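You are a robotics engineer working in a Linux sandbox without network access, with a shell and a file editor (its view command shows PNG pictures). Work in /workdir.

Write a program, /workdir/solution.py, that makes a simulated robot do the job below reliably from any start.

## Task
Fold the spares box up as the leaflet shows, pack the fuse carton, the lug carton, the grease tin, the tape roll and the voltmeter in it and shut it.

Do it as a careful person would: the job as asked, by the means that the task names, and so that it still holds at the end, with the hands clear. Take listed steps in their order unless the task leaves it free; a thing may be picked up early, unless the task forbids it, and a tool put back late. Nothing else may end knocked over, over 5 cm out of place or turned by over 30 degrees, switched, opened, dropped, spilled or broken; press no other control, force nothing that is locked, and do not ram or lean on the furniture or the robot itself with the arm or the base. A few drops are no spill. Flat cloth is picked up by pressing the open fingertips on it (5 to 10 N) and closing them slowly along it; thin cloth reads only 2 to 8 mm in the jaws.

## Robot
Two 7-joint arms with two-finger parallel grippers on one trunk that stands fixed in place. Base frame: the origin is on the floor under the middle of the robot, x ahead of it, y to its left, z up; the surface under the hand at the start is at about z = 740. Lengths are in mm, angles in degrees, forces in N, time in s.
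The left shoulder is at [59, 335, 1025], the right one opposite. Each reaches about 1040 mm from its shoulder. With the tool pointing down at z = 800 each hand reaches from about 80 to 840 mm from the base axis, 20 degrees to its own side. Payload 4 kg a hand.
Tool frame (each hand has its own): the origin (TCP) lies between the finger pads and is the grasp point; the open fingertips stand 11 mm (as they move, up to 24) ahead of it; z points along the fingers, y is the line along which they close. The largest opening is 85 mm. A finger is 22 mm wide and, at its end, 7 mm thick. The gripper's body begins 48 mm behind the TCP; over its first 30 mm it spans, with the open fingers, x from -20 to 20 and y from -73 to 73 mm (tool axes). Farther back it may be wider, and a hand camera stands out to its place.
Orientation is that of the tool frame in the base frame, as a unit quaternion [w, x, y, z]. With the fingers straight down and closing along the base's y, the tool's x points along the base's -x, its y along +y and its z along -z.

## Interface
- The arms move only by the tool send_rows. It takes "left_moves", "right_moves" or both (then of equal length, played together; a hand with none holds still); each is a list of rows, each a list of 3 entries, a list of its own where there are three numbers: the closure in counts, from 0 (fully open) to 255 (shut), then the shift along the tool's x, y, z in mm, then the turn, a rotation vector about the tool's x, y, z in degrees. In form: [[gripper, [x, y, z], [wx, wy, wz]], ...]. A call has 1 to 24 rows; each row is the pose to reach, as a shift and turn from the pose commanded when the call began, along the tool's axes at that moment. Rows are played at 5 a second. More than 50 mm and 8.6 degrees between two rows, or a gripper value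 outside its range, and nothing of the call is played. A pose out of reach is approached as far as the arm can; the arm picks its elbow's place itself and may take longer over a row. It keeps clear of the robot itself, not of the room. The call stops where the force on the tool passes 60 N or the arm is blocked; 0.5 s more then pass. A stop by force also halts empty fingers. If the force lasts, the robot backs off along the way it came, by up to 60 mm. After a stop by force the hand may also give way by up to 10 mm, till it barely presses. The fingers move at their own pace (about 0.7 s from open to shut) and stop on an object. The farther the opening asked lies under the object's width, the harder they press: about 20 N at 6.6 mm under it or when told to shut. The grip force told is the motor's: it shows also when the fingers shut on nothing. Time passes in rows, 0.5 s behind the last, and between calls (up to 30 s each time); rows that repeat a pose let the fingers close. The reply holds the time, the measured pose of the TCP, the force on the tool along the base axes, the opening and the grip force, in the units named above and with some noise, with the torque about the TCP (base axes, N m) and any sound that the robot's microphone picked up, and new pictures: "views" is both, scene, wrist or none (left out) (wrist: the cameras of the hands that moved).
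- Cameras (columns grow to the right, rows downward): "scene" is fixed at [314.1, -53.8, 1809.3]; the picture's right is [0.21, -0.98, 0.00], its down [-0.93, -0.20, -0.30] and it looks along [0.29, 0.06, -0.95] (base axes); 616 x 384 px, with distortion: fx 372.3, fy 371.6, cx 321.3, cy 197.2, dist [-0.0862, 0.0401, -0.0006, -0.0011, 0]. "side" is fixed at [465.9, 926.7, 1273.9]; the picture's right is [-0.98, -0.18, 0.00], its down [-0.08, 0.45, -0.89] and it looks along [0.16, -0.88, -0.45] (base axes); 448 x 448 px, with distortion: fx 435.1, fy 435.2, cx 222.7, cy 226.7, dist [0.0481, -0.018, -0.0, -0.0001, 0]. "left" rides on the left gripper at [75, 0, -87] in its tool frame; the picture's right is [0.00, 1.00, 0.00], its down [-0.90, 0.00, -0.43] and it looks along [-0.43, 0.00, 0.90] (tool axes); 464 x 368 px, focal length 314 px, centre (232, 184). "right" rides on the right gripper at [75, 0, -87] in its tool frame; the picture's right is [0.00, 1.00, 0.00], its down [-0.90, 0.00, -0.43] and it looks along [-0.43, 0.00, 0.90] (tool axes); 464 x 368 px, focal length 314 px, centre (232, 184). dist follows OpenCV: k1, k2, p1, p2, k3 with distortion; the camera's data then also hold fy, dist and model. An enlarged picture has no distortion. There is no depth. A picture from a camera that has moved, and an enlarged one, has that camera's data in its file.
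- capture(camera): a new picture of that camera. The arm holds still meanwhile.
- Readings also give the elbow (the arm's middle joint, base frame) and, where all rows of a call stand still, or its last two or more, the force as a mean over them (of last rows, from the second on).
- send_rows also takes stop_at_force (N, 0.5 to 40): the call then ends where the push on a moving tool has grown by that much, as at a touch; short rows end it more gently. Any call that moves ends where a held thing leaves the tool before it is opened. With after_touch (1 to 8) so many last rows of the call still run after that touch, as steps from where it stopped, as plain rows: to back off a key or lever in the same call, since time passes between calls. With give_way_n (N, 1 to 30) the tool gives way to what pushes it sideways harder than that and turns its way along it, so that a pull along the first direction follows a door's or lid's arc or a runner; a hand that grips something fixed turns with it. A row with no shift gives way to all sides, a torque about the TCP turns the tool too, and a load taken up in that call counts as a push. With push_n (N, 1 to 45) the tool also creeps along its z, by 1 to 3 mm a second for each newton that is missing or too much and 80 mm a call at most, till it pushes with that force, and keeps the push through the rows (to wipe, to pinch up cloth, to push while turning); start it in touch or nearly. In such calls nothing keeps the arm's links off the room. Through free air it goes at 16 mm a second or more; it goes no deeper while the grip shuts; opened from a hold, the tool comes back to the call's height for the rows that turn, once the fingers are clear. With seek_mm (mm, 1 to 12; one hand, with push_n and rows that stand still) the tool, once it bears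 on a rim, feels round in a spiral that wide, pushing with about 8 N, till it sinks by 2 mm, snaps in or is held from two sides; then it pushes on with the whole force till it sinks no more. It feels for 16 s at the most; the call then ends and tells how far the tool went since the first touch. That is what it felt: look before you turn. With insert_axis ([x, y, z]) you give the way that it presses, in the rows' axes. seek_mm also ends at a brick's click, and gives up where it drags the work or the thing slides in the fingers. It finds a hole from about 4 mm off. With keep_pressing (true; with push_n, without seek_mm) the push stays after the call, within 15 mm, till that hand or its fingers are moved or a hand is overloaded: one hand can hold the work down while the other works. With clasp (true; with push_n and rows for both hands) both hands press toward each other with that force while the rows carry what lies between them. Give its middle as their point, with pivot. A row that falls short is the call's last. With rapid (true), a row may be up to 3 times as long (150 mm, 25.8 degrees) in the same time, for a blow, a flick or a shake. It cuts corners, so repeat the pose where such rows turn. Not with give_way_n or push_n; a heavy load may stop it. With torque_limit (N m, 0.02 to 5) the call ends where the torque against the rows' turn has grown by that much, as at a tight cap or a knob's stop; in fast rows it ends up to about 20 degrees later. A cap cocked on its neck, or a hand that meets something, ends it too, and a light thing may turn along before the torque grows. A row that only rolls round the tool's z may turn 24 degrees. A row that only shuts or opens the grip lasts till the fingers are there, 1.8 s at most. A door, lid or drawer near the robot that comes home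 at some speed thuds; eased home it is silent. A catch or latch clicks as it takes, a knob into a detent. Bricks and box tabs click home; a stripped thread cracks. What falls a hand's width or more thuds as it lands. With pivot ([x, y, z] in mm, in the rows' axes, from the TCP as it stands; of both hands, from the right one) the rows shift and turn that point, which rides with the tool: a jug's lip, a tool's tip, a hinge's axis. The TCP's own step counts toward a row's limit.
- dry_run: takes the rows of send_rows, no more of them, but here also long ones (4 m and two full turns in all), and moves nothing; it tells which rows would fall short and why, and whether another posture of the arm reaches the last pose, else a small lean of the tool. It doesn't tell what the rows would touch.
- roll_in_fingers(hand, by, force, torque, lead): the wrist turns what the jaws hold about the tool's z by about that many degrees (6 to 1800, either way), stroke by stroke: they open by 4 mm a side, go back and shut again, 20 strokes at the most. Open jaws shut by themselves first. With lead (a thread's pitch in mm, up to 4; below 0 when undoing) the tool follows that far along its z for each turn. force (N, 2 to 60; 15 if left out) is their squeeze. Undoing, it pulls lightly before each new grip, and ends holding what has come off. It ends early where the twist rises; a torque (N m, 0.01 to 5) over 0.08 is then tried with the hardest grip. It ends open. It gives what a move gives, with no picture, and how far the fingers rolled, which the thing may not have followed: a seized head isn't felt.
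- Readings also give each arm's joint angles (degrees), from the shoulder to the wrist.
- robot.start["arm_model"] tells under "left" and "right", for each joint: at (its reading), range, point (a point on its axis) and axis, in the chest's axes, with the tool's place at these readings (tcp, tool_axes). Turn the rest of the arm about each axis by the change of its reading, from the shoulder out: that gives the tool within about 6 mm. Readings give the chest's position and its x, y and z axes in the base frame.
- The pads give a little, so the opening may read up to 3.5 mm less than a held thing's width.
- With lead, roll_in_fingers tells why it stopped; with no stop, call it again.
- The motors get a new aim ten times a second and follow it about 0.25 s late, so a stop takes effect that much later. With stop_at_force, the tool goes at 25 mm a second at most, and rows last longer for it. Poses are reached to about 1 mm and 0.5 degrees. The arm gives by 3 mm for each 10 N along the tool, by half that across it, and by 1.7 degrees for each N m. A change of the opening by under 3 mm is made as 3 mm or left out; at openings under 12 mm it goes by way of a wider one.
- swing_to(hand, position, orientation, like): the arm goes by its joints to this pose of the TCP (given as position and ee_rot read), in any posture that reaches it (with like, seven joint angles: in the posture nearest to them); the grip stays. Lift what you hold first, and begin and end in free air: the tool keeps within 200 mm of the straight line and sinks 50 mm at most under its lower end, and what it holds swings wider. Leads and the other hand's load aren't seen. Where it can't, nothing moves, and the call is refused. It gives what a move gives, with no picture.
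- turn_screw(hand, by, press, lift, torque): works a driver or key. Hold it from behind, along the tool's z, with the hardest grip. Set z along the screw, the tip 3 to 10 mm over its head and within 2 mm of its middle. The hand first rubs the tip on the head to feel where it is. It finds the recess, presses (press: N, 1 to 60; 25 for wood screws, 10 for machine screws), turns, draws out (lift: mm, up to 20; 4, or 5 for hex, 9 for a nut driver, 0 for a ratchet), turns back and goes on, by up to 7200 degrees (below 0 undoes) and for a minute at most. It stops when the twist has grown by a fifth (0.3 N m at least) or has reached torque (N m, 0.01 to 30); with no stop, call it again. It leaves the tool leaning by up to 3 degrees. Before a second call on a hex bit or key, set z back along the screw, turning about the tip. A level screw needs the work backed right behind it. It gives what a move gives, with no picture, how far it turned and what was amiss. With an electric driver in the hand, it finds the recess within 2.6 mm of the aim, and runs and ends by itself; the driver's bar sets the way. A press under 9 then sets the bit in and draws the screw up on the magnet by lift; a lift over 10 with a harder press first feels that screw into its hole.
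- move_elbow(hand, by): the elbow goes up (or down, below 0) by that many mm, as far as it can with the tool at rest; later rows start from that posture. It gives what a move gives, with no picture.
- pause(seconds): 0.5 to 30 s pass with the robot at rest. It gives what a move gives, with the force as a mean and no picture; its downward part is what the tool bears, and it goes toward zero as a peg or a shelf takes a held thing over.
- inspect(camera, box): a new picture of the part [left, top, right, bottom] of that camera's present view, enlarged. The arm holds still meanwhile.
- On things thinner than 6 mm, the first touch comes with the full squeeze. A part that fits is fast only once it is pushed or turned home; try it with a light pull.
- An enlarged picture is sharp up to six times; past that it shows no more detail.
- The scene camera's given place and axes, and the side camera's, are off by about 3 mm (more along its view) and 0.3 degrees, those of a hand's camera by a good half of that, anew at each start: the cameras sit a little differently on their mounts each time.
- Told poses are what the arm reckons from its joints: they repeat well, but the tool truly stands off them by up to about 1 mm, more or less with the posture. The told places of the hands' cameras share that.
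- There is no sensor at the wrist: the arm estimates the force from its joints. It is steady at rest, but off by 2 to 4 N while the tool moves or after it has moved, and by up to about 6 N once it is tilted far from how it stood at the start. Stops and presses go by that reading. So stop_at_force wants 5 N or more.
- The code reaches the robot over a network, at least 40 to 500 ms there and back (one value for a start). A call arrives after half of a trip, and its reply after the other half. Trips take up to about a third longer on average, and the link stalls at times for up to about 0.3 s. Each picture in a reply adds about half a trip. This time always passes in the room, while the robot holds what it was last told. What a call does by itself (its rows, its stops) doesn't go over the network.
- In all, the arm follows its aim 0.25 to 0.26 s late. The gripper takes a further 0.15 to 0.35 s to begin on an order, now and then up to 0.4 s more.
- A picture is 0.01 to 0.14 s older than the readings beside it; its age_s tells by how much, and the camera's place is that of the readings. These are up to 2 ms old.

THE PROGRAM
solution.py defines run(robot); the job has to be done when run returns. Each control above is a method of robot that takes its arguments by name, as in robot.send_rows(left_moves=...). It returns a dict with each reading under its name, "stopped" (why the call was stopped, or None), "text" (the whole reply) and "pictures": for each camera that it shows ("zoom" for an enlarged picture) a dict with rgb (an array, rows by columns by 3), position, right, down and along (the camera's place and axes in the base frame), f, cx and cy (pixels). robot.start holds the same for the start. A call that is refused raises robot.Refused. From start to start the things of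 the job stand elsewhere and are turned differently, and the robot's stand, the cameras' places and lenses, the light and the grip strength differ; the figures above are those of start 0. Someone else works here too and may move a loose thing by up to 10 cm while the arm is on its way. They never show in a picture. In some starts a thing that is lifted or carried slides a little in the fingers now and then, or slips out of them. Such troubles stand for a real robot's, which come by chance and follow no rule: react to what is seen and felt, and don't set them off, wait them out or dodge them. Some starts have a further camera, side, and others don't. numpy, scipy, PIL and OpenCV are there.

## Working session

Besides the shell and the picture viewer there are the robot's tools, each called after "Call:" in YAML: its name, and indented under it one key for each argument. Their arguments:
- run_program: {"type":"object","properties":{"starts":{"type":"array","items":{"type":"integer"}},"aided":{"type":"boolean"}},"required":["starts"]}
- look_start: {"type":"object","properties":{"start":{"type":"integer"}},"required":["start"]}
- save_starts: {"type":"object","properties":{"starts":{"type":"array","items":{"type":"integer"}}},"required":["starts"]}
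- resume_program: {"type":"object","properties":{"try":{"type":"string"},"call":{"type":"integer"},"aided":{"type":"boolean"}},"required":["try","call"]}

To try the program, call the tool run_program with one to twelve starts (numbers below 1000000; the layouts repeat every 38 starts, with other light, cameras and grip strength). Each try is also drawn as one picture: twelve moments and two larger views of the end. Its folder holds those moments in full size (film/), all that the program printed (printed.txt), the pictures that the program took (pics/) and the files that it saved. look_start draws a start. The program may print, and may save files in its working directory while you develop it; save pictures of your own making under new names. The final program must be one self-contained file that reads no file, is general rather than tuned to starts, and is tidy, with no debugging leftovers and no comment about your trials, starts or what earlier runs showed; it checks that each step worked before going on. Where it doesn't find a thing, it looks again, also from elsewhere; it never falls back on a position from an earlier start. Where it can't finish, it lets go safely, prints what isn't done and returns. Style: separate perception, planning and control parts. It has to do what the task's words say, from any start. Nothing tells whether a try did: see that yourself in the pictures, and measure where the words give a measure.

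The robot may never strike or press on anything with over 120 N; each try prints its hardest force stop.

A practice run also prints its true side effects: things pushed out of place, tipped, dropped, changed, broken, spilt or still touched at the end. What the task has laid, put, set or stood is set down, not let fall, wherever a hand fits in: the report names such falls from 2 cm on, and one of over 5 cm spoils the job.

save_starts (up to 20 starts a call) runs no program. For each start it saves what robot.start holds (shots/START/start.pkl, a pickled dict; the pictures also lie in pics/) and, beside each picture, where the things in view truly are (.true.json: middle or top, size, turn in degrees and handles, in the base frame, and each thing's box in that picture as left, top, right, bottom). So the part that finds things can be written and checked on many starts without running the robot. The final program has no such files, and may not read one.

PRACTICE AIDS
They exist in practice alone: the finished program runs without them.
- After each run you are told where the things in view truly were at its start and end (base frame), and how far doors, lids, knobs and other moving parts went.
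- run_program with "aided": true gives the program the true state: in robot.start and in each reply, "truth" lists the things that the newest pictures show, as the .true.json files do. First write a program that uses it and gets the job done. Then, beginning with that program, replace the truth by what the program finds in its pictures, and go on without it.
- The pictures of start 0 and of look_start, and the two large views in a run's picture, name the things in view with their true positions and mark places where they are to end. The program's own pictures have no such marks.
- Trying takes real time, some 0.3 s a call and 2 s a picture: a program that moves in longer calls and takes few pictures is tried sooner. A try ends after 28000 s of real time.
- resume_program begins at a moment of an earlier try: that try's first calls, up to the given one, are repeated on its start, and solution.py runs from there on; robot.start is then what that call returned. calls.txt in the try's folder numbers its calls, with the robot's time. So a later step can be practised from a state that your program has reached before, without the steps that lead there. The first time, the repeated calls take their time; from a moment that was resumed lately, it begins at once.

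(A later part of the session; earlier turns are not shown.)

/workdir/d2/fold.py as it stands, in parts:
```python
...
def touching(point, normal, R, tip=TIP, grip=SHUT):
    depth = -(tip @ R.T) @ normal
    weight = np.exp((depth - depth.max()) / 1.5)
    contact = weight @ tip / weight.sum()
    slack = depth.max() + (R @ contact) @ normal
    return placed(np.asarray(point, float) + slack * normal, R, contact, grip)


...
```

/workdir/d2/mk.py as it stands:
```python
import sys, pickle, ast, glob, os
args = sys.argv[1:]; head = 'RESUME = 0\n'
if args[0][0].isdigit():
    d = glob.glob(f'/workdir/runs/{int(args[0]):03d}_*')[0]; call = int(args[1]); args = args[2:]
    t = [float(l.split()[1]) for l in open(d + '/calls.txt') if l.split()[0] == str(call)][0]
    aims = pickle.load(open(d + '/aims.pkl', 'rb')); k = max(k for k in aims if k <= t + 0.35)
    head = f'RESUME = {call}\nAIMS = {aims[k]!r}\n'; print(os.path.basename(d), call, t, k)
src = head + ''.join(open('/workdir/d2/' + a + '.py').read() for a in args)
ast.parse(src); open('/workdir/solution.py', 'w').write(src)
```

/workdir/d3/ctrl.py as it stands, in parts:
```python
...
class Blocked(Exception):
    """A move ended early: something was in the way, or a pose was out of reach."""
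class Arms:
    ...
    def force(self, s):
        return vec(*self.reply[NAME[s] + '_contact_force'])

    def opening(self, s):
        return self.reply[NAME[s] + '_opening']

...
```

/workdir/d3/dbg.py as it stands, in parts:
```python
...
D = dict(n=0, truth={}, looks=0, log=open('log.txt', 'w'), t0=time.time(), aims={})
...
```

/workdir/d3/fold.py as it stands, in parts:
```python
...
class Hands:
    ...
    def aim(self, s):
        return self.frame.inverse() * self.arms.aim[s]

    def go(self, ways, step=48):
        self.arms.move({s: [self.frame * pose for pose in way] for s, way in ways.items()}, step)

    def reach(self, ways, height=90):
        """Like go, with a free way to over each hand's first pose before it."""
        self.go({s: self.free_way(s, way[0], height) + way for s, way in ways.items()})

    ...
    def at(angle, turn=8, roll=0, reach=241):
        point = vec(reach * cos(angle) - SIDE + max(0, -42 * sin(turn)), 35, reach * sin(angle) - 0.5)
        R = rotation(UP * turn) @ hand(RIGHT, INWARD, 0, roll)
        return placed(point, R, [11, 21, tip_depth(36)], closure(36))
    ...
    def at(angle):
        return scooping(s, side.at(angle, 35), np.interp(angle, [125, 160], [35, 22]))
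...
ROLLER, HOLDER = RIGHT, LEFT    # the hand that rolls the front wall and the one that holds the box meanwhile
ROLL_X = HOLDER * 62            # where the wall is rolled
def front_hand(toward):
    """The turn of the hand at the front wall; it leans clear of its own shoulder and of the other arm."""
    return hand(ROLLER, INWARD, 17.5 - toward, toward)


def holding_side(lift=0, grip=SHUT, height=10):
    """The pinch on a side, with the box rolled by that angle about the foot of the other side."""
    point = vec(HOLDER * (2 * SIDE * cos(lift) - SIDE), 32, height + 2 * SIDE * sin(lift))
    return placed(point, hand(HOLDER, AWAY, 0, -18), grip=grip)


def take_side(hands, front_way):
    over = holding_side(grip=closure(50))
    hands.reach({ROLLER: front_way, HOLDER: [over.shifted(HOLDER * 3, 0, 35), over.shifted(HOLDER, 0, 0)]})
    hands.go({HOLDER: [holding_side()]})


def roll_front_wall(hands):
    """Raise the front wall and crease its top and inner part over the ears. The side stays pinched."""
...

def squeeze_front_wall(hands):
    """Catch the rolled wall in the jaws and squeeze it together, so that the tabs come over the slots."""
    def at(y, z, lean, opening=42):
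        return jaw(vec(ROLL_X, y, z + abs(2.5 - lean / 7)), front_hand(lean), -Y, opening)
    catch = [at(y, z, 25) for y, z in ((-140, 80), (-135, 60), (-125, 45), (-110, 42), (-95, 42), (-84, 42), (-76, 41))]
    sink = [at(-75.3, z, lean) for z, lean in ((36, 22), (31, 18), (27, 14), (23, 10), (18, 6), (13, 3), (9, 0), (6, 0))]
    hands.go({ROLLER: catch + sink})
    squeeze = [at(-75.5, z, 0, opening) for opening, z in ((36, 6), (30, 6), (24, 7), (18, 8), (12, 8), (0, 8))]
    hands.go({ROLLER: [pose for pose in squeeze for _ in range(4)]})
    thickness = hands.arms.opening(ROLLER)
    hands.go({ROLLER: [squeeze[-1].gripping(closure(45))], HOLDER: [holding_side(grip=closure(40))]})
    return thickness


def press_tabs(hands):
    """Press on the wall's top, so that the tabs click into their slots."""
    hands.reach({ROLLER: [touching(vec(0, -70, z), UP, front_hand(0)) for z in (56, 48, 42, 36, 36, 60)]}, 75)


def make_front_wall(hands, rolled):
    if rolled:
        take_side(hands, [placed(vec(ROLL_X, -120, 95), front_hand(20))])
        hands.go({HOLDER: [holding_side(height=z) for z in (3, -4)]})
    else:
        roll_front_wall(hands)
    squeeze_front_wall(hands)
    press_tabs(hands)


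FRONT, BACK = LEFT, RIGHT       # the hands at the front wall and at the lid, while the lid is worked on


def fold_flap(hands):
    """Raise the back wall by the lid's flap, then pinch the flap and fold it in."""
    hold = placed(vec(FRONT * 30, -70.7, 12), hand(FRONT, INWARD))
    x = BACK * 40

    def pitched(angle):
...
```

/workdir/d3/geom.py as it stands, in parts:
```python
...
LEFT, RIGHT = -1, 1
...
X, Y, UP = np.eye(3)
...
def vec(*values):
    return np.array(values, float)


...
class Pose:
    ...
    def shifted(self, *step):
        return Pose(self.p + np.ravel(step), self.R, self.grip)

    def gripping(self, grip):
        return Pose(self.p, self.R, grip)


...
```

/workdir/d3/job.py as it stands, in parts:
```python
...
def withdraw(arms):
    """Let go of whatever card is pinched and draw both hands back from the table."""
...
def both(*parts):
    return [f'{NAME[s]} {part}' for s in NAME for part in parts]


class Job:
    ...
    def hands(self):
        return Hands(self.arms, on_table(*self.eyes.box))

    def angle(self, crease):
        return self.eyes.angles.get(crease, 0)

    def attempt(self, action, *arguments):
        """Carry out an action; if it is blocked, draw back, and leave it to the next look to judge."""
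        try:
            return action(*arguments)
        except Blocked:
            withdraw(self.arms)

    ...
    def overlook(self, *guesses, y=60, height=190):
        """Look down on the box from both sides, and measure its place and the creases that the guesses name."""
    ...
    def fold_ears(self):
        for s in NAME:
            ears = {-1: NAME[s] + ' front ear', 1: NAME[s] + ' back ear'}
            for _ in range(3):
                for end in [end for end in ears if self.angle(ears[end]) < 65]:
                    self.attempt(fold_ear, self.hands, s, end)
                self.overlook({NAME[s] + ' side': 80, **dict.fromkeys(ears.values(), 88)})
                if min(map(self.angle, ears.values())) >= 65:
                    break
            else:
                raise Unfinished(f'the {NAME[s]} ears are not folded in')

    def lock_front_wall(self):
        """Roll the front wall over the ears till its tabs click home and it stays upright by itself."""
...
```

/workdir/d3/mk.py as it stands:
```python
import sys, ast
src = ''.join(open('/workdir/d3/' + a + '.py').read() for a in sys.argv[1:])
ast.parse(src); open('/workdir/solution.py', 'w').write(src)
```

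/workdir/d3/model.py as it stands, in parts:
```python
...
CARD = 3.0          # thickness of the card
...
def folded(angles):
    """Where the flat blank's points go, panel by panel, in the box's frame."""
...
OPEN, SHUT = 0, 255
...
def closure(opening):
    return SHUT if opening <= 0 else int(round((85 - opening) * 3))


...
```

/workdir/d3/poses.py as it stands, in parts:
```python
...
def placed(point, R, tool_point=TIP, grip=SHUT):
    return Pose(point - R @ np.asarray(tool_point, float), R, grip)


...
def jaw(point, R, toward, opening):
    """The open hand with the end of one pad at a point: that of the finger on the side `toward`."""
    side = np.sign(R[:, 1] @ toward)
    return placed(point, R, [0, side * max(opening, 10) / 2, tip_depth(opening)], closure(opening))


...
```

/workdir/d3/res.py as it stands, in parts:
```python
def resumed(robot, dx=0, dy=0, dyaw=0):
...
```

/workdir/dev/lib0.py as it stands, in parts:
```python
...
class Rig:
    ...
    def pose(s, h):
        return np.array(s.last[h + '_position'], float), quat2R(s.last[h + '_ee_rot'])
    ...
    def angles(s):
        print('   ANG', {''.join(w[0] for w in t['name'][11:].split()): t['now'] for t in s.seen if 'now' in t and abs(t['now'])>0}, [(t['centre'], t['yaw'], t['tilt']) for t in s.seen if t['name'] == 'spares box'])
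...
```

Call:
resume_program:
  try: "046_start63"
  call: 107
  aided: true

```text
start 63: the program ran to its end; ended at 235 s after 13 calls; force stops 0; side effects: none; picture: runs/047_start63/film.png
truly, at the start (base frame, mm): spares box middle [530.0, 17.0, 741.0], turned -113.0 degrees; fuse carton middle [394.0, 241.0, 749.0], turned -117.0 degrees; spares box inside top [531.0, 17.0, 743.0], turned -113.0 degrees; lug carton middle [588.0, 285.0, 750.0], turned 106.0 degrees; grease tin middle [499.0, 292.0, 749.0], turned 27.0 degrees; tape roll middle [493.0, -270.0, 749.0], turned -99.0 degrees; voltmeter middle [409.0, -160.0, 750.0], turned -88.0 degrees; spares box right back ear middle [569.0, -134.0, 741.0], turned to 0.0 degrees (shut 90.0, open 0.0); spares box right side middle [481.0, -97.0, 741.0], turned to 0.0 degrees (shut 90.0, open 0.0); spares box back wall middle [619.0, -21.0, 741.0], turned to -0.0 degrees (shut 90.0, open 0.0); spares box right lid wing middle [661.0, -163.0, 741.0], turned to 0.0 degrees (shut 90.0, open 0.0); spares box right front ear middle [390.0, -58.0, 741.0], turned to -0.0 degrees (shut 90.0, open 0.0); spares box lid middle [703.0, -57.0, 741.0], turned to 0.0 degrees (shut 90.0, open 0.0); spares box front wall middle [441.0, 55.0, 741.0], turned to -0.0 degrees (shut 90.0, open 0.0); spares box left front ear middle [487.0, 170.0, 741.0], turned to -0.0 degrees (shut 90.0, open 0.0); spares box wall top middle [417.0, 65.0, 741.0], turned to -0.0 degrees (shut 90.0, open 0.0)
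truly, at the end (base frame, mm): spares box middle [496.0, -51.0, 742.0], turned -90.0 degrees; fuse carton middle [394.0, 241.0, 749.0], turned -117.0 degrees; spares box inside top [497.0, -51.0, 743.0], turned -90.0 degrees; lug carton middle [588.0, 285.0, 750.0], turned 106.0 degrees; grease tin middle [499.0, 292.0, 749.0], turned 27.0 degrees; tape roll middle [512.0, -320.0, 749.0], turned -100.0 degrees; voltmeter middle [424.0, -249.0, 750.0], turned -92.0 degrees; spares box wall top middle [424.0, -51.0, 788.0], turned to 70.2 degrees (shut 90.0, open 0.0); spares box left back ear middle [568.0, 25.0, 765.0], turned to 87.8 degrees (shut 90.0, open 0.0); spares box left side middle [496.0, 51.0, 764.0], turned to 88.3 degrees (shut 90.0, open 0.0); spares box inner wall middle [429.0, -51.0, 767.0], turned to 107.4 degrees (shut 90.0, open 0.0); spares box front wall middle [421.0, -51.0, 764.0], turned to 89.6 degrees (shut 90.0, open 0.0); spares box left front ear middle [425.0, 23.0, 765.0], turned to 89.6 degrees (shut 90.0, open 0.0); spares box right front ear middle [424.0, -124.0, 765.0], turned to 89.6 degrees (shut 90.0, open 0.0); spares box back wall middle [592.0, -52.0, 742.0], turned to -0.1 degrees (shut 90.0, open 0.0); spares box right side middle [495.0, -153.0, 764.0], turned to 88.3 degrees (shut 90.0, open 0.0)
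truly, parts that move: spares box right back ear turns from 90 (shut) to 0 (open) degrees: 0 at the start, -31.4 to 151.3 on the way, 86.3 at the end; spares box right side turns from 90 (shut) to 0 (open) degrees: 0 at the start, -0.1 to 147.5 on the way, 88.3 at the end; spares box back wall turns from 90 (shut) to 0 (open) degrees: -0 at the start, -0.2 to 6.1 on the way, -0.1 at the end; spares box right lid wing turns from 90 (shut) to 0 (open) degrees: 0 at the start, 0 to 1.5 on the way, 1.4 at the end; spares box right front ear turns from 90 (shut) to 0 (open) degrees: -0 at the start, -31.4 to 152 on the way, 89.6 at the end; spares box lid turns from 90 (shut) to 0 (open) degrees: 0 at the start, 0 to 0 on the way, 0 at the end; spares box front wall turns from 90 (shut) to 0 (open) degrees: -0 at the start, -0 to 90.8 on the way, 89.6 at the end; spares box left front ear turns from 90 (shut) to 0 (open) degrees: -0 at the start, -28 to 151.7 on the way, 89.6 at the end
#4 224s send_ L(-104,34,9) F(-0,0,1) op40 j-11,1,74,-28 R(-11,-70,60) F(0,1,-1) j-41,23,28,40 wt=70 ls=90 lbe=88 iw=109 fw=90 lfe=90 rfe=90 rs=88 B497,-51,741/-90/0 
z 52
#5 226s send_ L(-103,34,9) F(-0,0,1) op40 j-11,1,74,-28 R(-10,-69,56) F(0,0,2) j-41,23,28,40 wt=70 ls=90 lbe=88 iw=109 fw=90 lfe=90 rfe=90 rs=88 B497,-51,741/-90/0 
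z 48
#6 227s send_ L(-103,34,9) F(-0,0,1) op40 j-11,1,74,-28 R(-11,-68,53) F(2,1,6) j-40,24,27,39 wt=70 ls=90 lbe=88 iw=108 fw=90 lfe=90 rfe=90 rs=88 B497,-51,741/-90/0 
z 45
#7 228s send_ L(-103,34,9) F(-0,0,1) op40 j-11,1,74,-28 R(-11,-68,53) F(3,-1,12) j-40,24,27,39 wt=70 ls=90 lbe=88 iw=108 fw=90 lfe=90 rfe=90 rs=88 B497,-51,741/-90/0 
z 42
#8 229s send_ L(-104,34,9) F(-0,0,1) op40 j-11,1,74,-28 R(-11,-68,53) F(4,-2,19) j-40,24,27,39 wt=70 ls=90 lbe=88 iw=108 fw=90 lfe=90 rfe=90 rs=88 B497,-51,741/-90/0 
z 39
#9 230s send_ L(-104,32,9) F(-0,0,1) op40 j-11,1,74,-28 R(-11,-69,53) F(5,-3,25) j-40,24,27,39 wt=70 ls=90 lbe=88 iw=108 fw=90 lfe=90 rfe=90 rs=88 B498,-51,741/-90/0 
z 36
#10 232s send_ L(-104,32,9) F(-0,0,1) op40 j-11,1,74,-28 R(-11,-69,53) F(6,-4,30) j-40,24,27,39 wt=70 ls=88 lbe=88 iw=108 fw=90 lfe=90 rfe=90 rs=88 B498,-51,741/-90/0 
z 33
#11 233s send_ L(-103,32,9) F(-0,0,1) op40 j-11,1,74,-28 R(-11,-69,52) F(7,-6,36) j-40,24,27,39 wt=70 ls=88 lbe=88 iw=108 fw=90 lfe=90 rfe=90 rs=88 B498,-51,741/-90/0 
z 30
#12 234s send_ L(-102,32,9) F(-0,0,1) op40 j-11,1,74,-28 R(-10,-69,52) F(8,-6,42) j-40,24,27,39 wt=70 ls=88 lbe=88 iw=108 fw=90 lfe=90 rfe=90 rs=88 B498,-50,741/-90/0 
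z 60
#13 235s send_ L(-103,35,9) F(-1,-2,1) op40 j-11,1,74,-28 R(-11,-68,63) F(-0,-0,0) j-42,23,29,40 wt=70 lbe=88 ls=88 iw=107 fw=90 lfe=90 rfe=90 rs=88 B496,-51,742/-90/0
```

```bash
cd /workdir; cat > d3/r1.py <<'E'

def st(tag, job):
    T = D['truth']; a = {k[11:]: t['now'] for k, t in T.items() if 'now' in t}
    tip = folded(a)['inner wall'].at([55, -173.3, 1.5])
    print(tag, *(f"{k}={a.get(k)}" for k in ('front wall', 'wall top', 'inner wall', 'left side', 'right side', 'left front ear', 'right front ear')), np.round(tip, 2).tolist(), job.arms.opening(ROLLER), job.arms.force(ROLLER), job.arms.clicks)

def run(robot):
    job = resumed(robot)
    h = job.hands
    st('start', job)
    a = h.aim(ROLLER)
    for w in (0, 13, 16, 20, 0, 13, 16, 20):
        h.go({ROLLER: [a.gripping(closure(w))] * 5}); st(f'w{w}', job)
    h.go({ROLLER: [a.gripping(closure(45))], HOLDER: [holding_side(grip=closure(40))]}); st('open', job)
    press_tabs(h); st('pressed', job)
E
python d3/mk.py geom model see poses plan ctrl fold job dbg dbg2 res r1
```

```text
(no output)
```

Call:
resume_program:
  try: "046_start63"
  call: 106
  aided: true

```text
start 63: the program ran to its end; ended at 239 s after 13 calls; force stops 0; side effects: spares is still touched; picture: runs/048_start63/film.png
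truly, at the start (base frame, mm): spares box middle [530.0, 17.0, 741.0], turned -113.0 degrees; fuse carton middle [394.0, 241.0, 749.0], turned -117.0 degrees; spares box inside top [531.0, 17.0, 743.0], turned -113.0 degrees; lug carton middle [588.0, 285.0, 750.0], turned 106.0 degrees; grease tin middle [499.0, 292.0, 749.0], turned 27.0 degrees; tape roll middle [493.0, -270.0, 749.0], turned -99.0 degrees; voltmeter middle [409.0, -160.0, 750.0], turned -88.0 degrees; spares box right back ear middle [569.0, -134.0, 741.0], turned to 0.0 degrees (shut 90.0, open 0.0); spares box right side middle [481.0, -97.0, 741.0], turned to 0.0 degrees (shut 90.0, open 0.0); spares box back wall middle [619.0, -21.0, 741.0], turned to -0.0 degrees (shut 90.0, open 0.0); spares box right lid wing middle [661.0, -163.0, 741.0], turned to 0.0 degrees (shut 90.0, open 0.0); spares box right front ear middle [390.0, -58.0, 741.0], turned to -0.0 degrees (shut 90.0, open 0.0); spares box lid middle [703.0, -57.0, 741.0], turned to 0.0 degrees (shut 90.0, open 0.0); spares box front wall middle [441.0, 55.0, 741.0], turned to -0.0 degrees (shut 90.0, open 0.0); spares box left front ear middle [487.0, 170.0, 741.0], turned to -0.0 degrees (shut 90.0, open 0.0); spares box wall top middle [417.0, 65.0, 741.0], turned to -0.0 degrees (shut 90.0, open 0.0)
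truly, at the end (base frame, mm): spares box middle [499.0, -54.0, 741.0], turned -91.0 degrees; fuse carton middle [394.0, 241.0, 749.0], turned -117.0 degrees; spares box inside top [501.0, -54.0, 743.0], turned -91.0 degrees; lug carton middle [588.0, 285.0, 750.0], turned 106.0 degrees; grease tin middle [499.0, 292.0, 749.0], turned 27.0 degrees; tape roll middle [512.0, -320.0, 749.0], turned -100.0 degrees; voltmeter middle [424.0, -249.0, 750.0], turned -92.0 degrees; spares box wall top middle [428.0, -53.0, 787.0], turned to 83.6 degrees (shut 90.0, open 0.0); spares box left side middle [501.0, 48.0, 764.0], turned to 88.9 degrees (shut 90.0, open 0.0); spares box left back ear middle [572.0, 21.0, 764.0], turned to 87.8 degrees (shut 90.0, open 0.0); spares box inner wall middle [432.0, -54.0, 765.0], turned to 95.4 degrees (shut 90.0, open 0.0); spares box front wall middle [425.0, -53.0, 764.0], turned to 89.4 degrees (shut 90.0, open 0.0); spares box left front ear middle [429.0, 20.0, 765.0], turned to 89.6 degrees (shut 90.0, open 0.0); spares box right front ear middle [427.0, -127.0, 765.0], turned to 89.6 degrees (shut 90.0, open 0.0); spares box back wall middle [596.0, -56.0, 741.0], turned to 0.0 degrees (shut 90.0, open 0.0); spares box right side middle [498.0, -156.0, 764.0], turned to 88.9 degrees (shut 90.0, open 0.0)
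truly, parts that move: spares box right back ear turns from 90 (shut) to 0 (open) degrees: 0 at the start, -31.4 to 151.3 on the way, 86.3 at the end; spares box right side turns from 90 (shut) to 0 (open) degrees: 0 at the start, -0.1 to 147.5 on the way, 88.9 at the end; spares box back wall turns from 90 (shut) to 0 (open) degrees: -0 at the start, -0.2 to 6.1 on the way, 0 at the end; spares box right lid wing turns from 90 (shut) to 0 (open) degrees: 0 at the start, 0 to 1.5 on the way, 1.4 at the end; spares box right front ear turns from 90 (shut) to 0 (open) degrees: -0 at the start, -31.4 to 152 on the way, 89.6 at the end; spares box lid turns from 90 (shut) to 0 (open) degrees: 0 at the start, 0 to 0 on the way, 0 at the end; spares box front wall turns from 90 (shut) to 0 (open) degrees: -0 at the start, -0 to 90.8 on the way, 89.4 at the end; spares box left front ear turns from 90 (shut) to 0 (open) degrees: -0 at the start, -28 to 151.7 on the way, 89.6 at the end
start front wall=90.0 wall top=70.1 inner wall=110.0 left side=90.2 right side=None left front ear=89.6 right front ear=89.6 [55.0, -67.88, 1.65] 9.2 [ 2.3 -1.2  0.5] 0
w0 front wall=90.0 wall top=70.1 inner wall=110.0 left side=90.1 right side=None left front ear=89.6 right front ear=89.6 [55.0, -67.88, 1.65] 9.2 [ 3.7 -0.9  0.7] 0
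w13 front wall=89.7 wall top=74.1 inner wall=104.7 left side=89.8 right side=None left front ear=89.6 right front ear=89.6 [55.0, -66.66, 1.26] 13.6 [ 1.9 -1.3  0.2] 0
w16 front wall=89.6 wall top=74.4 inner wall=104.4 left side=89.8 right side=None left front ear=89.6 right front ear=89.6 [55.0, -66.65, 1.24] 16.4 [ 0.2 -0.8  0.1] 0
w20 front wall=89.6 wall top=74.6 inner wall=104.2 left side=89.8 right side=None left front ear=89.6 right front ear=89.6 [55.0, -66.64, 1.21] 20.4 [-0.2 -1.4 -0.1] 0
w0 front wall=89.8 wall top=75.2 inner wall=105.2 left side=89.8 right side=None left front ear=89.6 right front ear=89.6 [55.0, -67.95, 1.11] 9.2 [ 1.8 -0.3  0.4] 0
w13 front wall=89.6 wall top=75.8 inner wall=103.0 left side=89.7 right side=None left front ear=89.6 right front ear=89.6 [55.0, -66.61, 1.08] 13.2 [ 2.7 -0.5  0.7] 0
w16 front wall=89.6 wall top=75.9 inner wall=103.0 left side=89.7 right side=None left front ear=89.6 right front ear=89.6 [55.0, -66.69, 1.07] 16.4 [0.5 0.1 1. ] 0
w20 front wall=89.6 wall top=75.9 inner wall=103.0 left side=89.7 right side=None left front ear=89.6 right front ear=89.6 [55.0, -66.69, 1.07] 20.4 [0.2 0.  1.4] 0
open front wall=89.6 wall top=75.9 inner wall=103.0 left side=89.5 right side=None left front ear=89.6 right front ear=89.6 [55.0, -66.69, 1.07] 45.2 [-1.  -0.7 -0.1] 0
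pressed front wall=89.4 wall top=83.6 inner wall=95.4 left side=88.9 right side=88.9 left front ear=89.6 right front ear=89.6 [55.0, -66.6, 0.22] 0.0 [-0.2  0.1 -0.5] 2
```

```bash
cd /workdir; python - <<'E'
import glob,pickle,re,numpy as np
for d in sorted(glob.glob('runs/03[24]_start*')+glob.glob('runs/046_start*')):
    prev={};out=[]
    for f in sorted(glob.glob(d+'/look*.pkl')):
        L=pickle.load(open(f,'rb'))
        for k,t in L['truth'].items():
            if 'now' in t or 'inside' in k: continue
            c=np.array(t['centre'][:2])
            if k in prev and np.linalg.norm(c-prev[k][0])>20 and t['centre'][2]<752 and prev[k][1]<752 and (k!='spares box' or L['kind']!='survey'):
                out.append(f"{f[-6:-4]}:{L['kind'][-5:]}:{k[:5]}:{np.linalg.norm(c-prev[k][0]):.0f}")
            prev[k]=(c,t['centre'][2])
    print(d[5:],*out)
E
```

```text
032_start1
032_start2
032_start24
032_start3 04:spare:tape :91
032_start33
032_start7 33:spare:fuse :89
034_start38 42:t_box:spare:121
034_start39
034_start43
034_start44
034_start46
034_start47
034_start48 24:spare:greas:55 40:t_box:spare:52
034_start49
034_start50 29:spare:greas:66
034_start51
034_start57
034_start61 04:spare:voltm:77 53:t_box:spare:199 54:t_box:spare:70
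046_start52 11:t_box:spare:69
046_start53 38:spare:fuse :79
046_start54
046_start55
046_start56
046_start58
046_start59 37:spare:greas:84
046_start60
046_start63 04:spare:voltm:90
046_start64 21:t_box:spare:23
046_start65 13:urvey:tape :88
046_start66
```

```bash
cd /workdir; python - <<'E'
s=open('d3/fold.py').read()
a=s.index("def squeeze_front_wall(hands):"); b=s.index("FRONT, BACK = LEFT, RIGHT")
new='''def squeeze_front_wall(hands):
    """Catch the rolled wall in the jaws, squeeze it together and ease off, so that the tabs find their slots."""
    def at(y, z, lean, opening=42):
        return jaw(vec(ROLL_X, y, z + abs(2.5 - lean / 7)), front_hand(lean), -Y, opening)

    def together():
        return hands.arms.opening(ROLLER) < 3 * CARD + 2.5
    catch = [at(y, z, 25) for y, z in ((-140, 80), (-135, 60), (-125, 45), (-110, 42), (-95, 42), (-84, 42), (-76, 41))]
    sink = [at(-75.3, z, lean) for z, lean in ((36, 22), (31, 18), (27, 14), (23, 10), (18, 6), (13, 3), (9, 0), (6, 0))]
    squeeze = [at(-75.5, z, 0, opening) for opening, z in ((36, 6), (30, 6), (24, 7), (18, 8), (12, 8), (0, 8))]
    hands.go({ROLLER: catch + sink})
    hands.go({ROLLER: [pose for pose in squeeze for _ in range(4)]})
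    if not together():
        hands.go({ROLLER: squeeze[-1:] * 12})
    if not together():
        hands.go({ROLLER: [pose.gripping(closure(60)) for pose in reversed(catch + sink)]})
        raise Blocked('the front wall has jammed')
    hands.go({ROLLER: [squeeze[-1].gripping(closure(opening)) for opening in (13, 13, 13, 13, 13, 13, 45)]})


def press_tabs(hands):
    """Press on the wall's top, so that the tabs click home, and let the side go."""
    hands.reach({ROLLER: [touching(vec(0, -70, z), UP, front_hand(0)) for z in (56, 48, 42, 36, 36, 60)]}, 75)
    hands.go({HOLDER: [holding_side(grip=closure(40))]})


def make_front_wall(hands, rolled):
    if rolled:
        take_side(hands, [placed(vec(ROLL_X, -120, 95), front_hand(20))])
        hands.go({HOLDER: [holding_side(height=z) for z in (3, -4)]})
    else:
        roll_front_wall(hands)
    squeeze_front_wall(hands)
    press_tabs(hands)


'''
open('d3/fold.py','w').write(s[:a]+new+s[b:])
s=open('d3/job.py').read()
s=s.replace('''        for _ in range(3):
            self.attempt(make_front_wall, self.hands, self.angle('front wall') > 30)
            self.overlook(locked)
            if self.angle('front wall') > 75:''','''        for _ in range(4):
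            self.attempt(make_front_wall, self.hands, self.angle('front wall') > 30)
            self.overlook(locked)
            if self.arms.clicks >= 2 and self.angle('front wall') > 75:''')
open('d3/job.py','w').write(s)
E
cat > d3/r1.py <<'E'

def run(robot):
    job = resumed(robot)
    job.eyes.angles.update(dict.fromkeys(both('side', 'front ear', 'back ear'), 88))
    h = job.hands
    op = job.arms.opening(ROLLER)
    def at(y, z, lean, opening=42):
        return jaw(vec(ROLL_X, y, z + abs(2.5 - lean / 7)), front_hand(lean), -Y, opening)
    catch = [at(y, z, 25) for y, z in ((-140, 80), (-135, 60), (-125, 45), (-110, 42), (-95, 42), (-84, 42), (-76, 41))]
    sink = [at(-75.3, z, lean) for z, lean in ((36, 22), (31, 18), (27, 14), (23, 10), (18, 6), (13, 3), (9, 0), (6, 0))]
    if op > 2:
        job.arms.aim[HOLDER] = job.arms.aim[HOLDER].gripping(SHUT)
        h.go({HOLDER: [h.aim(HOLDER).shifted(0, 0, -11)]})
        h.go({ROLLER: [at(-75.5, 8, 0, 0)] * 12})
        h.go({ROLLER: [pose.gripping(closure(60)) for pose in reversed(catch + sink)]})
        withdraw(job.arms)
    job.overlook({'front wall': 89, 'wall top': 82, 'inner wall': 97, **dict.fromkeys(both('side'), 89)})
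    job.lock_front_wall()
    print(open('log.txt').read())
E
python d3/mk.py geom model see poses plan ctrl fold job dbg dbg2 res r1
```

```text
(no output)
```

Call:
resume_program:
  try: "046_start64"
  call: 115
  aided: true

```text
start 64: the program crashed; ended at 374 s after 55 calls; force stops 0; side effects: none; picture: runs/049_start64/film.png
truly, at the start (base frame, mm): spares box middle [540.0, 87.0, 741.0], turned -102.0 degrees; fuse carton middle [462.0, 419.0, 749.0], turned 171.0 degrees; spares box inside top [541.0, 87.0, 743.0], turned -102.0 degrees; lug carton middle [586.0, 330.0, 750.0], turned 120.0 degrees; grease tin middle [464.0, 315.0, 749.0], turned -59.0 degrees; tape roll middle [416.0, -107.0, 749.0], turned 122.0 degrees; voltmeter middle [558.0, -128.0, 750.0], turned -36.0 degrees; spares box right front ear middle [416.0, -13.0, 741.0], turned to -0.0 degrees (shut 90.0, open 0.0); spares box right side middle [513.0, -34.0, 741.0], turned to 0.0 degrees (shut 90.0, open 0.0); spares box front wall middle [445.0, 108.0, 741.0], turned to -0.0 degrees (shut 90.0, open 0.0); spares box wall top middle [420.0, 113.0, 741.0], turned to -0.0 degrees (shut 90.0, open 0.0); spares box right back ear middle [608.0, -54.0, 741.0], turned to 0.0 degrees (shut 90.0, open 0.0); spares box inner wall middle [395.0, 118.0, 741.0], turned to 0.0 degrees (shut 90.0, open 0.0); spares box left front ear middle [469.0, 229.0, 741.0], turned to -0.0 degrees (shut 90.0, open 0.0); spares box back wall middle [634.0, 67.0, 741.0], turned to -0.0 degrees (shut 90.0, open 0.0); spares box left side middle [566.0, 209.0, 741.0], turned to 0.0 degrees (shut 90.0, open 0.0)
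truly, at the end (base frame, mm): spares box middle [500.0, -85.0, 741.0], turned -91.0 degrees; fuse carton middle [462.0, 419.0, 749.0], turned 171.0 degrees; spares box inside top [501.0, -85.0, 743.0], turned -91.0 degrees; lug carton middle [586.0, 330.0, 750.0], turned 120.0 degrees; grease tin middle [464.0, 315.0, 749.0], turned -59.0 degrees; tape roll middle [420.0, -257.0, 749.0], turned 123.0 degrees; voltmeter middle [590.0, -280.0, 750.0], turned -36.0 degrees; spares box left back ear middle [573.0, -10.0, 764.0], turned to 86.8 degrees (shut 90.0, open 0.0); spares box left side middle [501.0, 17.0, 764.0], turned to 90.3 degrees (shut 90.0, open 0.0); spares box right back ear middle [571.0, -162.0, 765.0], turned to 86.2 degrees (shut 90.0, open 0.0); spares box right side middle [498.0, -187.0, 764.0], turned to 88.6 degrees (shut 90.0, open 0.0); spares box left front ear middle [430.0, -11.0, 764.0], turned to 89.6 degrees (shut 90.0, open 0.0); spares box right front ear middle [428.0, -157.0, 765.0], turned to 89.6 degrees (shut 90.0, open 0.0); spares box wall top middle [429.0, -83.0, 787.0], turned to 78.7 degrees (shut 90.0, open 0.0); spares box back wall middle [597.0, -86.0, 741.0], turned to -0.0 degrees (shut 90.0, open 0.0); spares box left lid wing middle [693.0, 27.0, 742.0], turned to 1.2 degrees (shut 90.0, open 0.0)
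truly, parts that move: spares box right front ear turns from 90 (shut) to 0 (open) degrees: -0 at the start, -27.9 to 152.7 on the way, 89.6 at the end; spares box right side turns from 90 (shut) to 0 (open) degrees: 0 at the start, -0.1 to 146.7 on the way, 88.6 at the end; spares box front wall turns from 90 (shut) to 0 (open) degrees: -0 at the start, -0 to 90.8 on the way, 89.5 at the end; spares box wall top turns from 90 (shut) to 0 (open) degrees: -0 at the start, -0 to 89.2 on the way, 78.7 at the end; spares box right back ear turns from 90 (shut) to 0 (open) degrees: 0 at the start, -27.9 to 151.3 on the way, 86.2 at the end; spares box inner wall turns from 90 (shut) to 0 (open) degrees: 0 at the start, 0 to 109.6 on the way, 100.3 at the end; spares box left front ear turns from 90 (shut) to 0 (open) degrees: -0 at the start, -31.4 to 151.8 on the way, 89.6 at the end; spares box back wall turns from 90 (shut) to 0 (open) degrees: -0 at the start, -0.1 to 6.1 on the way, -0 at the end
Traceback (most recent call last):
  File "solution.py", line 1572, in run
    job.lock_front_wall()
    ~~~~~~~~~~~~~~~~~~~^^
  File "solution.py", line 1421, in lock_front_wall
    raise Unfinished('the front wall is not locked')
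<run_path>.Unfinished: the front wall is not locked
```

Call:
resume_program:
  try: "046_start63"
  call: 108
  aided: true

```text
start 63: the program ran to its end; ended at 262 s after 18 calls; force stops 0; side effects: none; picture: runs/050_start63/film.png
truly, at the start (base frame, mm): spares box middle [530.0, 17.0, 741.0], turned -113.0 degrees; fuse carton middle [394.0, 241.0, 749.0], turned -117.0 degrees; spares box inside top [531.0, 17.0, 743.0], turned -113.0 degrees; lug carton middle [588.0, 285.0, 750.0], turned 106.0 degrees; grease tin middle [499.0, 292.0, 749.0], turned 27.0 degrees; tape roll middle [493.0, -270.0, 749.0], turned -99.0 degrees; voltmeter middle [409.0, -160.0, 750.0], turned -88.0 degrees; spares box right back ear middle [569.0, -134.0, 741.0], turned to 0.0 degrees (shut 90.0, open 0.0); spares box right side middle [481.0, -97.0, 741.0], turned to 0.0 degrees (shut 90.0, open 0.0); spares box back wall middle [619.0, -21.0, 741.0], turned to -0.0 degrees (shut 90.0, open 0.0); spares box right lid wing middle [661.0, -163.0, 741.0], turned to 0.0 degrees (shut 90.0, open 0.0); spares box right front ear middle [390.0, -58.0, 741.0], turned to -0.0 degrees (shut 90.0, open 0.0); spares box lid middle [703.0, -57.0, 741.0], turned to 0.0 degrees (shut 90.0, open 0.0); spares box front wall middle [441.0, 55.0, 741.0], turned to -0.0 degrees (shut 90.0, open 0.0); spares box left front ear middle [487.0, 170.0, 741.0], turned to -0.0 degrees (shut 90.0, open 0.0); spares box wall top middle [417.0, 65.0, 741.0], turned to -0.0 degrees (shut 90.0, open 0.0)
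truly, at the end (base frame, mm): spares box middle [498.0, -52.0, 741.0], turned -90.0 degrees; fuse carton middle [394.0, 241.0, 749.0], turned -117.0 degrees; spares box inside top [500.0, -52.0, 743.0], turned -90.0 degrees; lug carton middle [588.0, 285.0, 750.0], turned 106.0 degrees; grease tin middle [499.0, 292.0, 749.0], turned 27.0 degrees; tape roll middle [512.0, -320.0, 749.0], turned -100.0 degrees; voltmeter middle [424.0, -249.0, 750.0], turned -92.0 degrees; spares box right back ear middle [570.0, -129.0, 764.0], turned to 86.1 degrees (shut 90.0, open 0.0); spares box left back ear middle [570.0, 24.0, 764.0], turned to 87.8 degrees (shut 90.0, open 0.0); spares box left side middle [499.0, 50.0, 764.0], turned to 89.8 degrees (shut 90.0, open 0.0); spares box right side middle [498.0, -154.0, 764.0], turned to 88.9 degrees (shut 90.0, open 0.0); spares box left front ear middle [428.0, 21.0, 764.0], turned to 89.6 degrees (shut 90.0, open 0.0); spares box right front ear middle [427.0, -125.0, 765.0], turned to 89.6 degrees (shut 90.0, open 0.0); spares box wall top middle [427.0, -52.0, 787.0], turned to 83.1 degrees (shut 90.0, open 0.0); spares box back wall middle [595.0, -52.0, 742.0], turned to 0.1 degrees (shut 90.0, open 0.0); spares box left lid wing middle [690.0, 61.0, 742.0], turned to 1.3 degrees (shut 90.0, open 0.0)
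truly, parts that move: spares box right back ear turns from 90 (shut) to 0 (open) degrees: 0 at the start, 0 to 86.1 on the way, 86.1 at the end; spares box right side turns from 90 (shut) to 0 (open) degrees: 0 at the start, 0 to 88.9 on the way, 88.9 at the end; spares box back wall turns from 90 (shut) to 0 (open) degrees: -0 at the start, -0 to 0.3 on the way, 0.1 at the end; spares box right lid wing turns from 90 (shut) to 0 (open) degrees: 0 at the start, 0 to 1.3 on the way, 1.3 at the end; spares box right front ear turns from 90 (shut) to 0 (open) degrees: -0 at the start, -0 to 89.6 on the way, 89.6 at the end; spares box lid turns from 90 (shut) to 0 (open) degrees: 0 at the start, 0 to 0 on the way, 0 at the end; spares box front wall turns from 90 (shut) to 0 (open) degrees: -0 at the start, -0 to 90 on the way, 89.4 at the end; spares box left front ear turns from 90 (shut) to 0 (open) degrees: -0 at the start, -0 to 89.6 on the way, 89.6 at the end
#11 244s send_ L(-101,32,11) F(-3,-0,1) op3 j-23,12,76,-34 R(-62,-62,7) F(0,2,-1) op29 j-35,29,24,31 lfe=90 ls=90 lbe=88 iw=94 fw=88 wt=60 rfe=89 B498,-50,742/-90/0 stopped in row 6 (right hand): the held thing left the tool; the commanded pose is now the measured one
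#4 230s send_ L(-101,59,191) F(0,-2,1) j-71,22,49,55 R(98,61,190) F(0,1,-0) j-65,11,54,73 rbe=86 lbe=88 ls=88 rs=88 lfe=90 wt=70 B497,-51,741/-90/0 
look1 #6 230s/19 look_at_box B(496,-50,-90)e(-0,1,-0) True q67 fw=89/90 wt=82/70 iw=97/108 ls=89/88 rs=88/88 clicks=0 [0.6]
#7 236s send_ L(-103,31,11) F(-2,-1,1) op50 j-23,12,76,-34 R(-64,-120,95) F(0,1,0) j-9,39,39,-1 ls=88 lbe=88 lfe=90 wt=70 fw=90 iw=108 rfe=90 B497,-51,741/-90/0 
#8 237s send_ L(-101,32,11) F(-2,-1,1) op3 j-24,12,76,-34 R(-63,-120,95) F(0,1,0) j-9,39,39,-1 ls=90 lbe=88 lfe=90 wt=70 fw=90 iw=108 rfe=90 B497,-50,742/-90/0 
#9 238s send_ L(-101,32,11) F(-7,-7,25) op3 j-23,12,76,-34 R(-63,-121,95) F(0,1,0) j-9,39,39,-1 ls=90 lbe=88 lfe=90 wt=70 fw=90 iw=108 rfe=90 B497,-50,741/-90/0 
> squeeze_front_wall
#10 242s send_ L(-101,32,11) F(-6,-6,25) op3 j-23,12,76,-34 R(-63,-56,8) F(1,-2,3) op42 j-36,29,26,32 lfe=89 ls=90 lbe=88 iw=74 fw=87 wt=59 rfe=90 B497,-50,741/-90/0 
#11 244s send_ L(-101,32,11) F(-3,-0,1) op3 j-23,12,76,-34 R(-62,-62,7) F(0,2,-1) op29 j-35,29,24,31 lfe=90 ls=90 lbe=88 iw=94 fw=88 wt=60 rfe=89 B498,-50,742/-90/0 stopped in row 6 (right hand): the held thing left the tool; the commanded pose is now the measured one
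#12 248s send_ L(-101,32,11) F(-7,-5,27) op3 j-23,12,76,-34 R(-63,-71,11) F(0,4,2) op9 j-35,29,23,31 lfe=90 ls=90 lbe=88 iw=110 fw=90 wt=70 rfe=90 B498,-51,741/-90/0 
#13 251s send_ L(-101,32,11) F(-7,-5,27) op3 j-23,12,76,-34 R(-64,-72,11) F(1,0,1) op45 j-35,29,23,31 lfe=90 ls=90 lbe=88 iw=106 fw=90 wt=72 rfe=90 B498,-51,741/-90/0 
> press_tabs
#14 255s send_ L(-101,32,11) F(-6,-4,27) op3 j-23,12,76,-34 R(-11,-72,63) F(1,0,-0) j-43,25,29,38 wt=83 ls=90 lbe=88 iw=96 fw=89 lfe=90 rfe=90 rs=89 B498,-51,741/-90/0  heard: click, click
#15 256s send_ L(-103,31,9) F(-1,0,0) op40 j-23,12,75,-34 R(-13,-71,63) F(1,1,0) j-43,25,29,37 wt=83 ls=90 lbe=88 iw=96 fw=89 lfe=90 rfe=90 rs=89 B498,-52,741/-90/0 
#16 261s send_ L(-102,58,189) F(-2,-0,2) j-69,20,48,58 R(98,59,190) F(2,-0,0) j-66,12,54,70 rbe=86 lbe=88 ls=90 rs=89 lfe=90 rfe=90 wt=83 B498,-52,741/-90/0 
look2 #18 261s/90 look_at_box B(498,-51,-90)e(0,1,0) True q67 fw=89/89 wt=82/83 iw=97/96 ls=88/90 rs=89/89 clicks=2 [0.5]
```

Call:
resume_program:
  try: "046_start52"
  call: 74
  aided: true

```text
start 52: the program ran to its end; ended at 242 s after 22 calls; force stops 0; side effects: none; picture: runs/051_start52/film.png
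truly, at the start (base frame, mm): spares box middle [578.0, -54.0, 741.0], turned -122.0 degrees; fuse carton middle [526.0, 195.0, 749.0], turned 166.0 degrees; spares box inside top [579.0, -54.0, 743.0], turned -122.0 degrees; lug carton middle [487.0, 292.0, 750.0], turned 45.0 degrees; grease tin middle [708.0, 192.0, 749.0], turned -16.0 degrees; tape roll middle [584.0, -288.0, 749.0], turned -77.0 degrees; voltmeter middle [658.0, -382.0, 750.0], turned -11.0 degrees; spares box left front ear middle [558.0, 104.0, 741.0], turned to -0.0 degrees (shut 90.0, open 0.0); spares box inner wall middle [452.0, 24.0, 741.0], turned to 0.0 degrees (shut 90.0, open 0.0); spares box wall top middle [473.0, 11.0, 741.0], turned to -0.0 degrees (shut 90.0, open 0.0); spares box front wall middle [496.0, -3.0, 741.0], turned to -0.0 degrees (shut 90.0, open 0.0); spares box left side middle [643.0, 52.0, 741.0], turned to 0.0 degrees (shut 90.0, open 0.0); spares box right side middle [513.0, -159.0, 741.0], turned to 0.0 degrees (shut 90.0, open 0.0); spares box left back ear middle [725.0, 1.0, 741.0], turned to 0.0 degrees (shut 90.0, open 0.0); spares box right back ear middle [595.0, -209.0, 741.0], turned to 0.0 degrees (shut 90.0, open 0.0); spares box right front ear middle [428.0, -107.0, 741.0], turned to -0.0 degrees (shut 90.0, open 0.0)
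truly, at the end (base frame, mm): spares box middle [502.0, -71.0, 742.0], turned -90.0 degrees; fuse carton middle [526.0, 195.0, 749.0], turned 166.0 degrees; spares box inside top [503.0, -71.0, 743.0], turned -90.0 degrees; lug carton middle [487.0, 292.0, 750.0], turned 45.0 degrees; grease tin middle [708.0, 192.0, 749.0], turned -16.0 degrees; tape roll middle [584.0, -288.0, 749.0], turned -77.0 degrees; voltmeter middle [658.0, -382.0, 750.0], turned -11.0 degrees; spares box left back ear middle [574.0, 5.0, 764.0], turned to 87.7 degrees (shut 90.0, open 0.0); spares box left side middle [502.0, 31.0, 764.0], turned to 90.3 degrees (shut 90.0, open 0.0); spares box right back ear middle [573.0, -148.0, 764.0], turned to 87.3 degrees (shut 90.0, open 0.0); spares box right side middle [501.0, -173.0, 764.0], turned to 88.8 degrees (shut 90.0, open 0.0); spares box left front ear middle [431.0, 2.0, 764.0], turned to 89.6 degrees (shut 90.0, open 0.0); spares box right front ear middle [430.0, -144.0, 765.0], turned to 89.6 degrees (shut 90.0, open 0.0); spares box wall top middle [431.0, -70.0, 787.0], turned to 81.2 degrees (shut 90.0, open 0.0); spares box back wall middle [598.0, -71.0, 742.0], turned to -0.0 degrees (shut 90.0, open 0.0); spares box left lid wing middle [693.0, 42.0, 742.0], turned to 1.2 degrees (shut 90.0, open 0.0)
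truly, parts that move: spares box left front ear turns from 90 (shut) to 0 (open) degrees: -0 at the start, -27.9 to 151.6 on the way, 89.6 at the end; spares box inner wall turns from 90 (shut) to 0 (open) degrees: 0 at the start, 0 to 108.5 on the way, 97.8 at the end; spares box wall top turns from 90 (shut) to 0 (open) degrees: -0 at the start, -0 to 93.2 on the way, 81.2 at the end; spares box front wall turns from 90 (shut) to 0 (open) degrees: -0 at the start, -0 to 90.8 on the way, 89.4 at the end; spares box left side turns from 90 (shut) to 0 (open) degrees: 0 at the start, -0.1 to 146.7 on the way, 90.3 at the end; spares box right side turns from 90 (shut) to 0 (open) degrees: 0 at the start, -0.2 to 146.7 on the way, 88.8 at the end; spares box left back ear turns from 90 (shut) to 0 (open) degrees: 0 at the start, -27.9 to 151.5 on the way, 87.7 at the end; spares box right back ear turns from 90 (shut) to 0 (open) degrees: 0 at the start, -27.9 to 152.3 on the way, 87.3 at the end
0 ls=90 lbe=88 iw=108 fw=90 wt=72 rfe=90 B497,-63,741/-91/0 
#6 199s send_ L(-101,32,6) F(-4,-3,31) op3 j-10,1,75,-28 R(-63,-124,87) F(-0,-0,1) op60 j-1,41,40,-6 ls=90 lbe=88 lfe=90 wt=77 fw=90 iw=102 rfe=90 B499,-63,741/-91/0 
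> withdraw
#7 202s send_ L(-105,33,6) F(-1,-0,2) op23 j-10,1,75,-28 R(-69,-125,88) F(0,1,1) op80 j-1,41,41,-6 ls=89 lbe=88 lfe=90 wt=77 fw=90 iw=102 rfe=90 B500,-67,741/-90/0 
#8 204s send_ L(-107,40,118) F(0,0,-2) op23 j-10,-0,90,-29 R(-73,-138,129) F(1,1,0) op80 j-4,38,47,-2 lbe=88 ls=89 lfe=90 wt=77 fw=90 iw=102 rfe=90 B500,-67,741/-90/0 
#9 209s send_ L(-106,57,177) F(1,1,1) j-65,18,47,59 R(97,55,186) F(3,0,-1) j-44,-11,55,90 lbe=88 ls=89 rbe=87 rs=88 lfe=90 rfe=90 wt=77 B500,-67,741/-90/0 
look1 #11 209s/349 look_at_box B(499,-68,-90)e(-1,-1,-0) True q73 fw=89/90 wt=82/77 iw=97/102 ls=88/89 rs=89/88 clicks=0 [0.6]
#12 214s send_ L(-102,30,2) F(0,-1,6) op52 j-16,5,75,-32 R(-61,-123,94) F(1,2,1) j-5,35,36,3 ls=89 lbe=88 wt=77 lfe=90 fw=90 iw=102 rfe=90 B500,-67,741/-90/0 
#13 216s send_ L(-101,31,6) F(-4,-1,14) op3 j-16,6,76,-32 R(-58,-125,94) F(1,2,1) j-5,35,36,3 ls=90 lbe=88 wt=78 lfe=90 fw=90 iw=101 rfe=90 B502,-64,741/-90/0 
#14 217s send_ L(-101,31,6) F(-9,-7,35) op3 j-15,5,77,-32 R(-58,-125,95) F(1,2,1) j-5,35,36,3 ls=90 lbe=88 wt=78 lfe=90 fw=90 iw=101 rfe=90 B502,-64,741/-90/0 
> squeeze_front_wall
#15 221s send_ L(-101,31,6) F(-7,-6,35) op3 j-15,5,76,-32 R(-60,-60,5) F(1,-1,1) op42 j-35,26,24,37 lfe=90 ls=90 lbe=88 iw=101 fw=90 wt=78 rfe=90 B502,-65,741/-90/0 
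#16 226s send_ L(-101,32,6) F(-6,-6,35) op3 j-15,5,76,-32 R(-59,-71,9) F(1,7,-1) op10 j-34,26,22,35 lfe=90 ls=90 lbe=88 iw=102 fw=90 wt=78 rfe=90 B502,-65,741/-90/0 
#17 230s send_ L(-100,32,6) F(-6,-5,34) op3 j-15,5,76,-32 R(-59,-71,9) F(1,1,0) op45 j-34,26,22,35 lfe=90 ls=90 lbe=88 iw=100 fw=90 wt=79 rfe=90 B502,-65,741/-90/0 
> press_tabs
#18 234s send_ L(-101,32,6) F(-5,-4,34) op3 j-15,5,76,-32 R(-8,-75,61) F(2,1,0) j-42,22,29,42 wt=81 ls=90 lbe=88 iw=98 fw=89 lfe=90 rfe=90 rs=89 B502,-66,741/-90/0  heard: click, click
#19 236s send_ L(-106,31,2) F(0,1,6) op42 j-15,5,76,-32 R(-14,-74,61) F(1,1,-0) j-42,22,29,42 wt=81 ls=90 lbe=88 iw=98 fw=89 lfe=90 rfe=90 rs=89 B502,-71,741/-90/0 
#20 241s send_ L(-105,56,177) F(0,1,-0) j-70,24,48,54 R(97,56,185) F(3,-0,-0) j-64,10,55,74 lbe=88 ls=90 rbe=87 rs=89 lfe=90 rfe=90 wt=81 B502,-71,742/-90/0 
look2 #22 241s/410 look_at_box B(501,-72,-90)e(-1,-1,-0) True q72 fw=89/89 wt=82/81 iw=97/98 ls=88/90 rs=90/89 clicks=2 [0.6]
```

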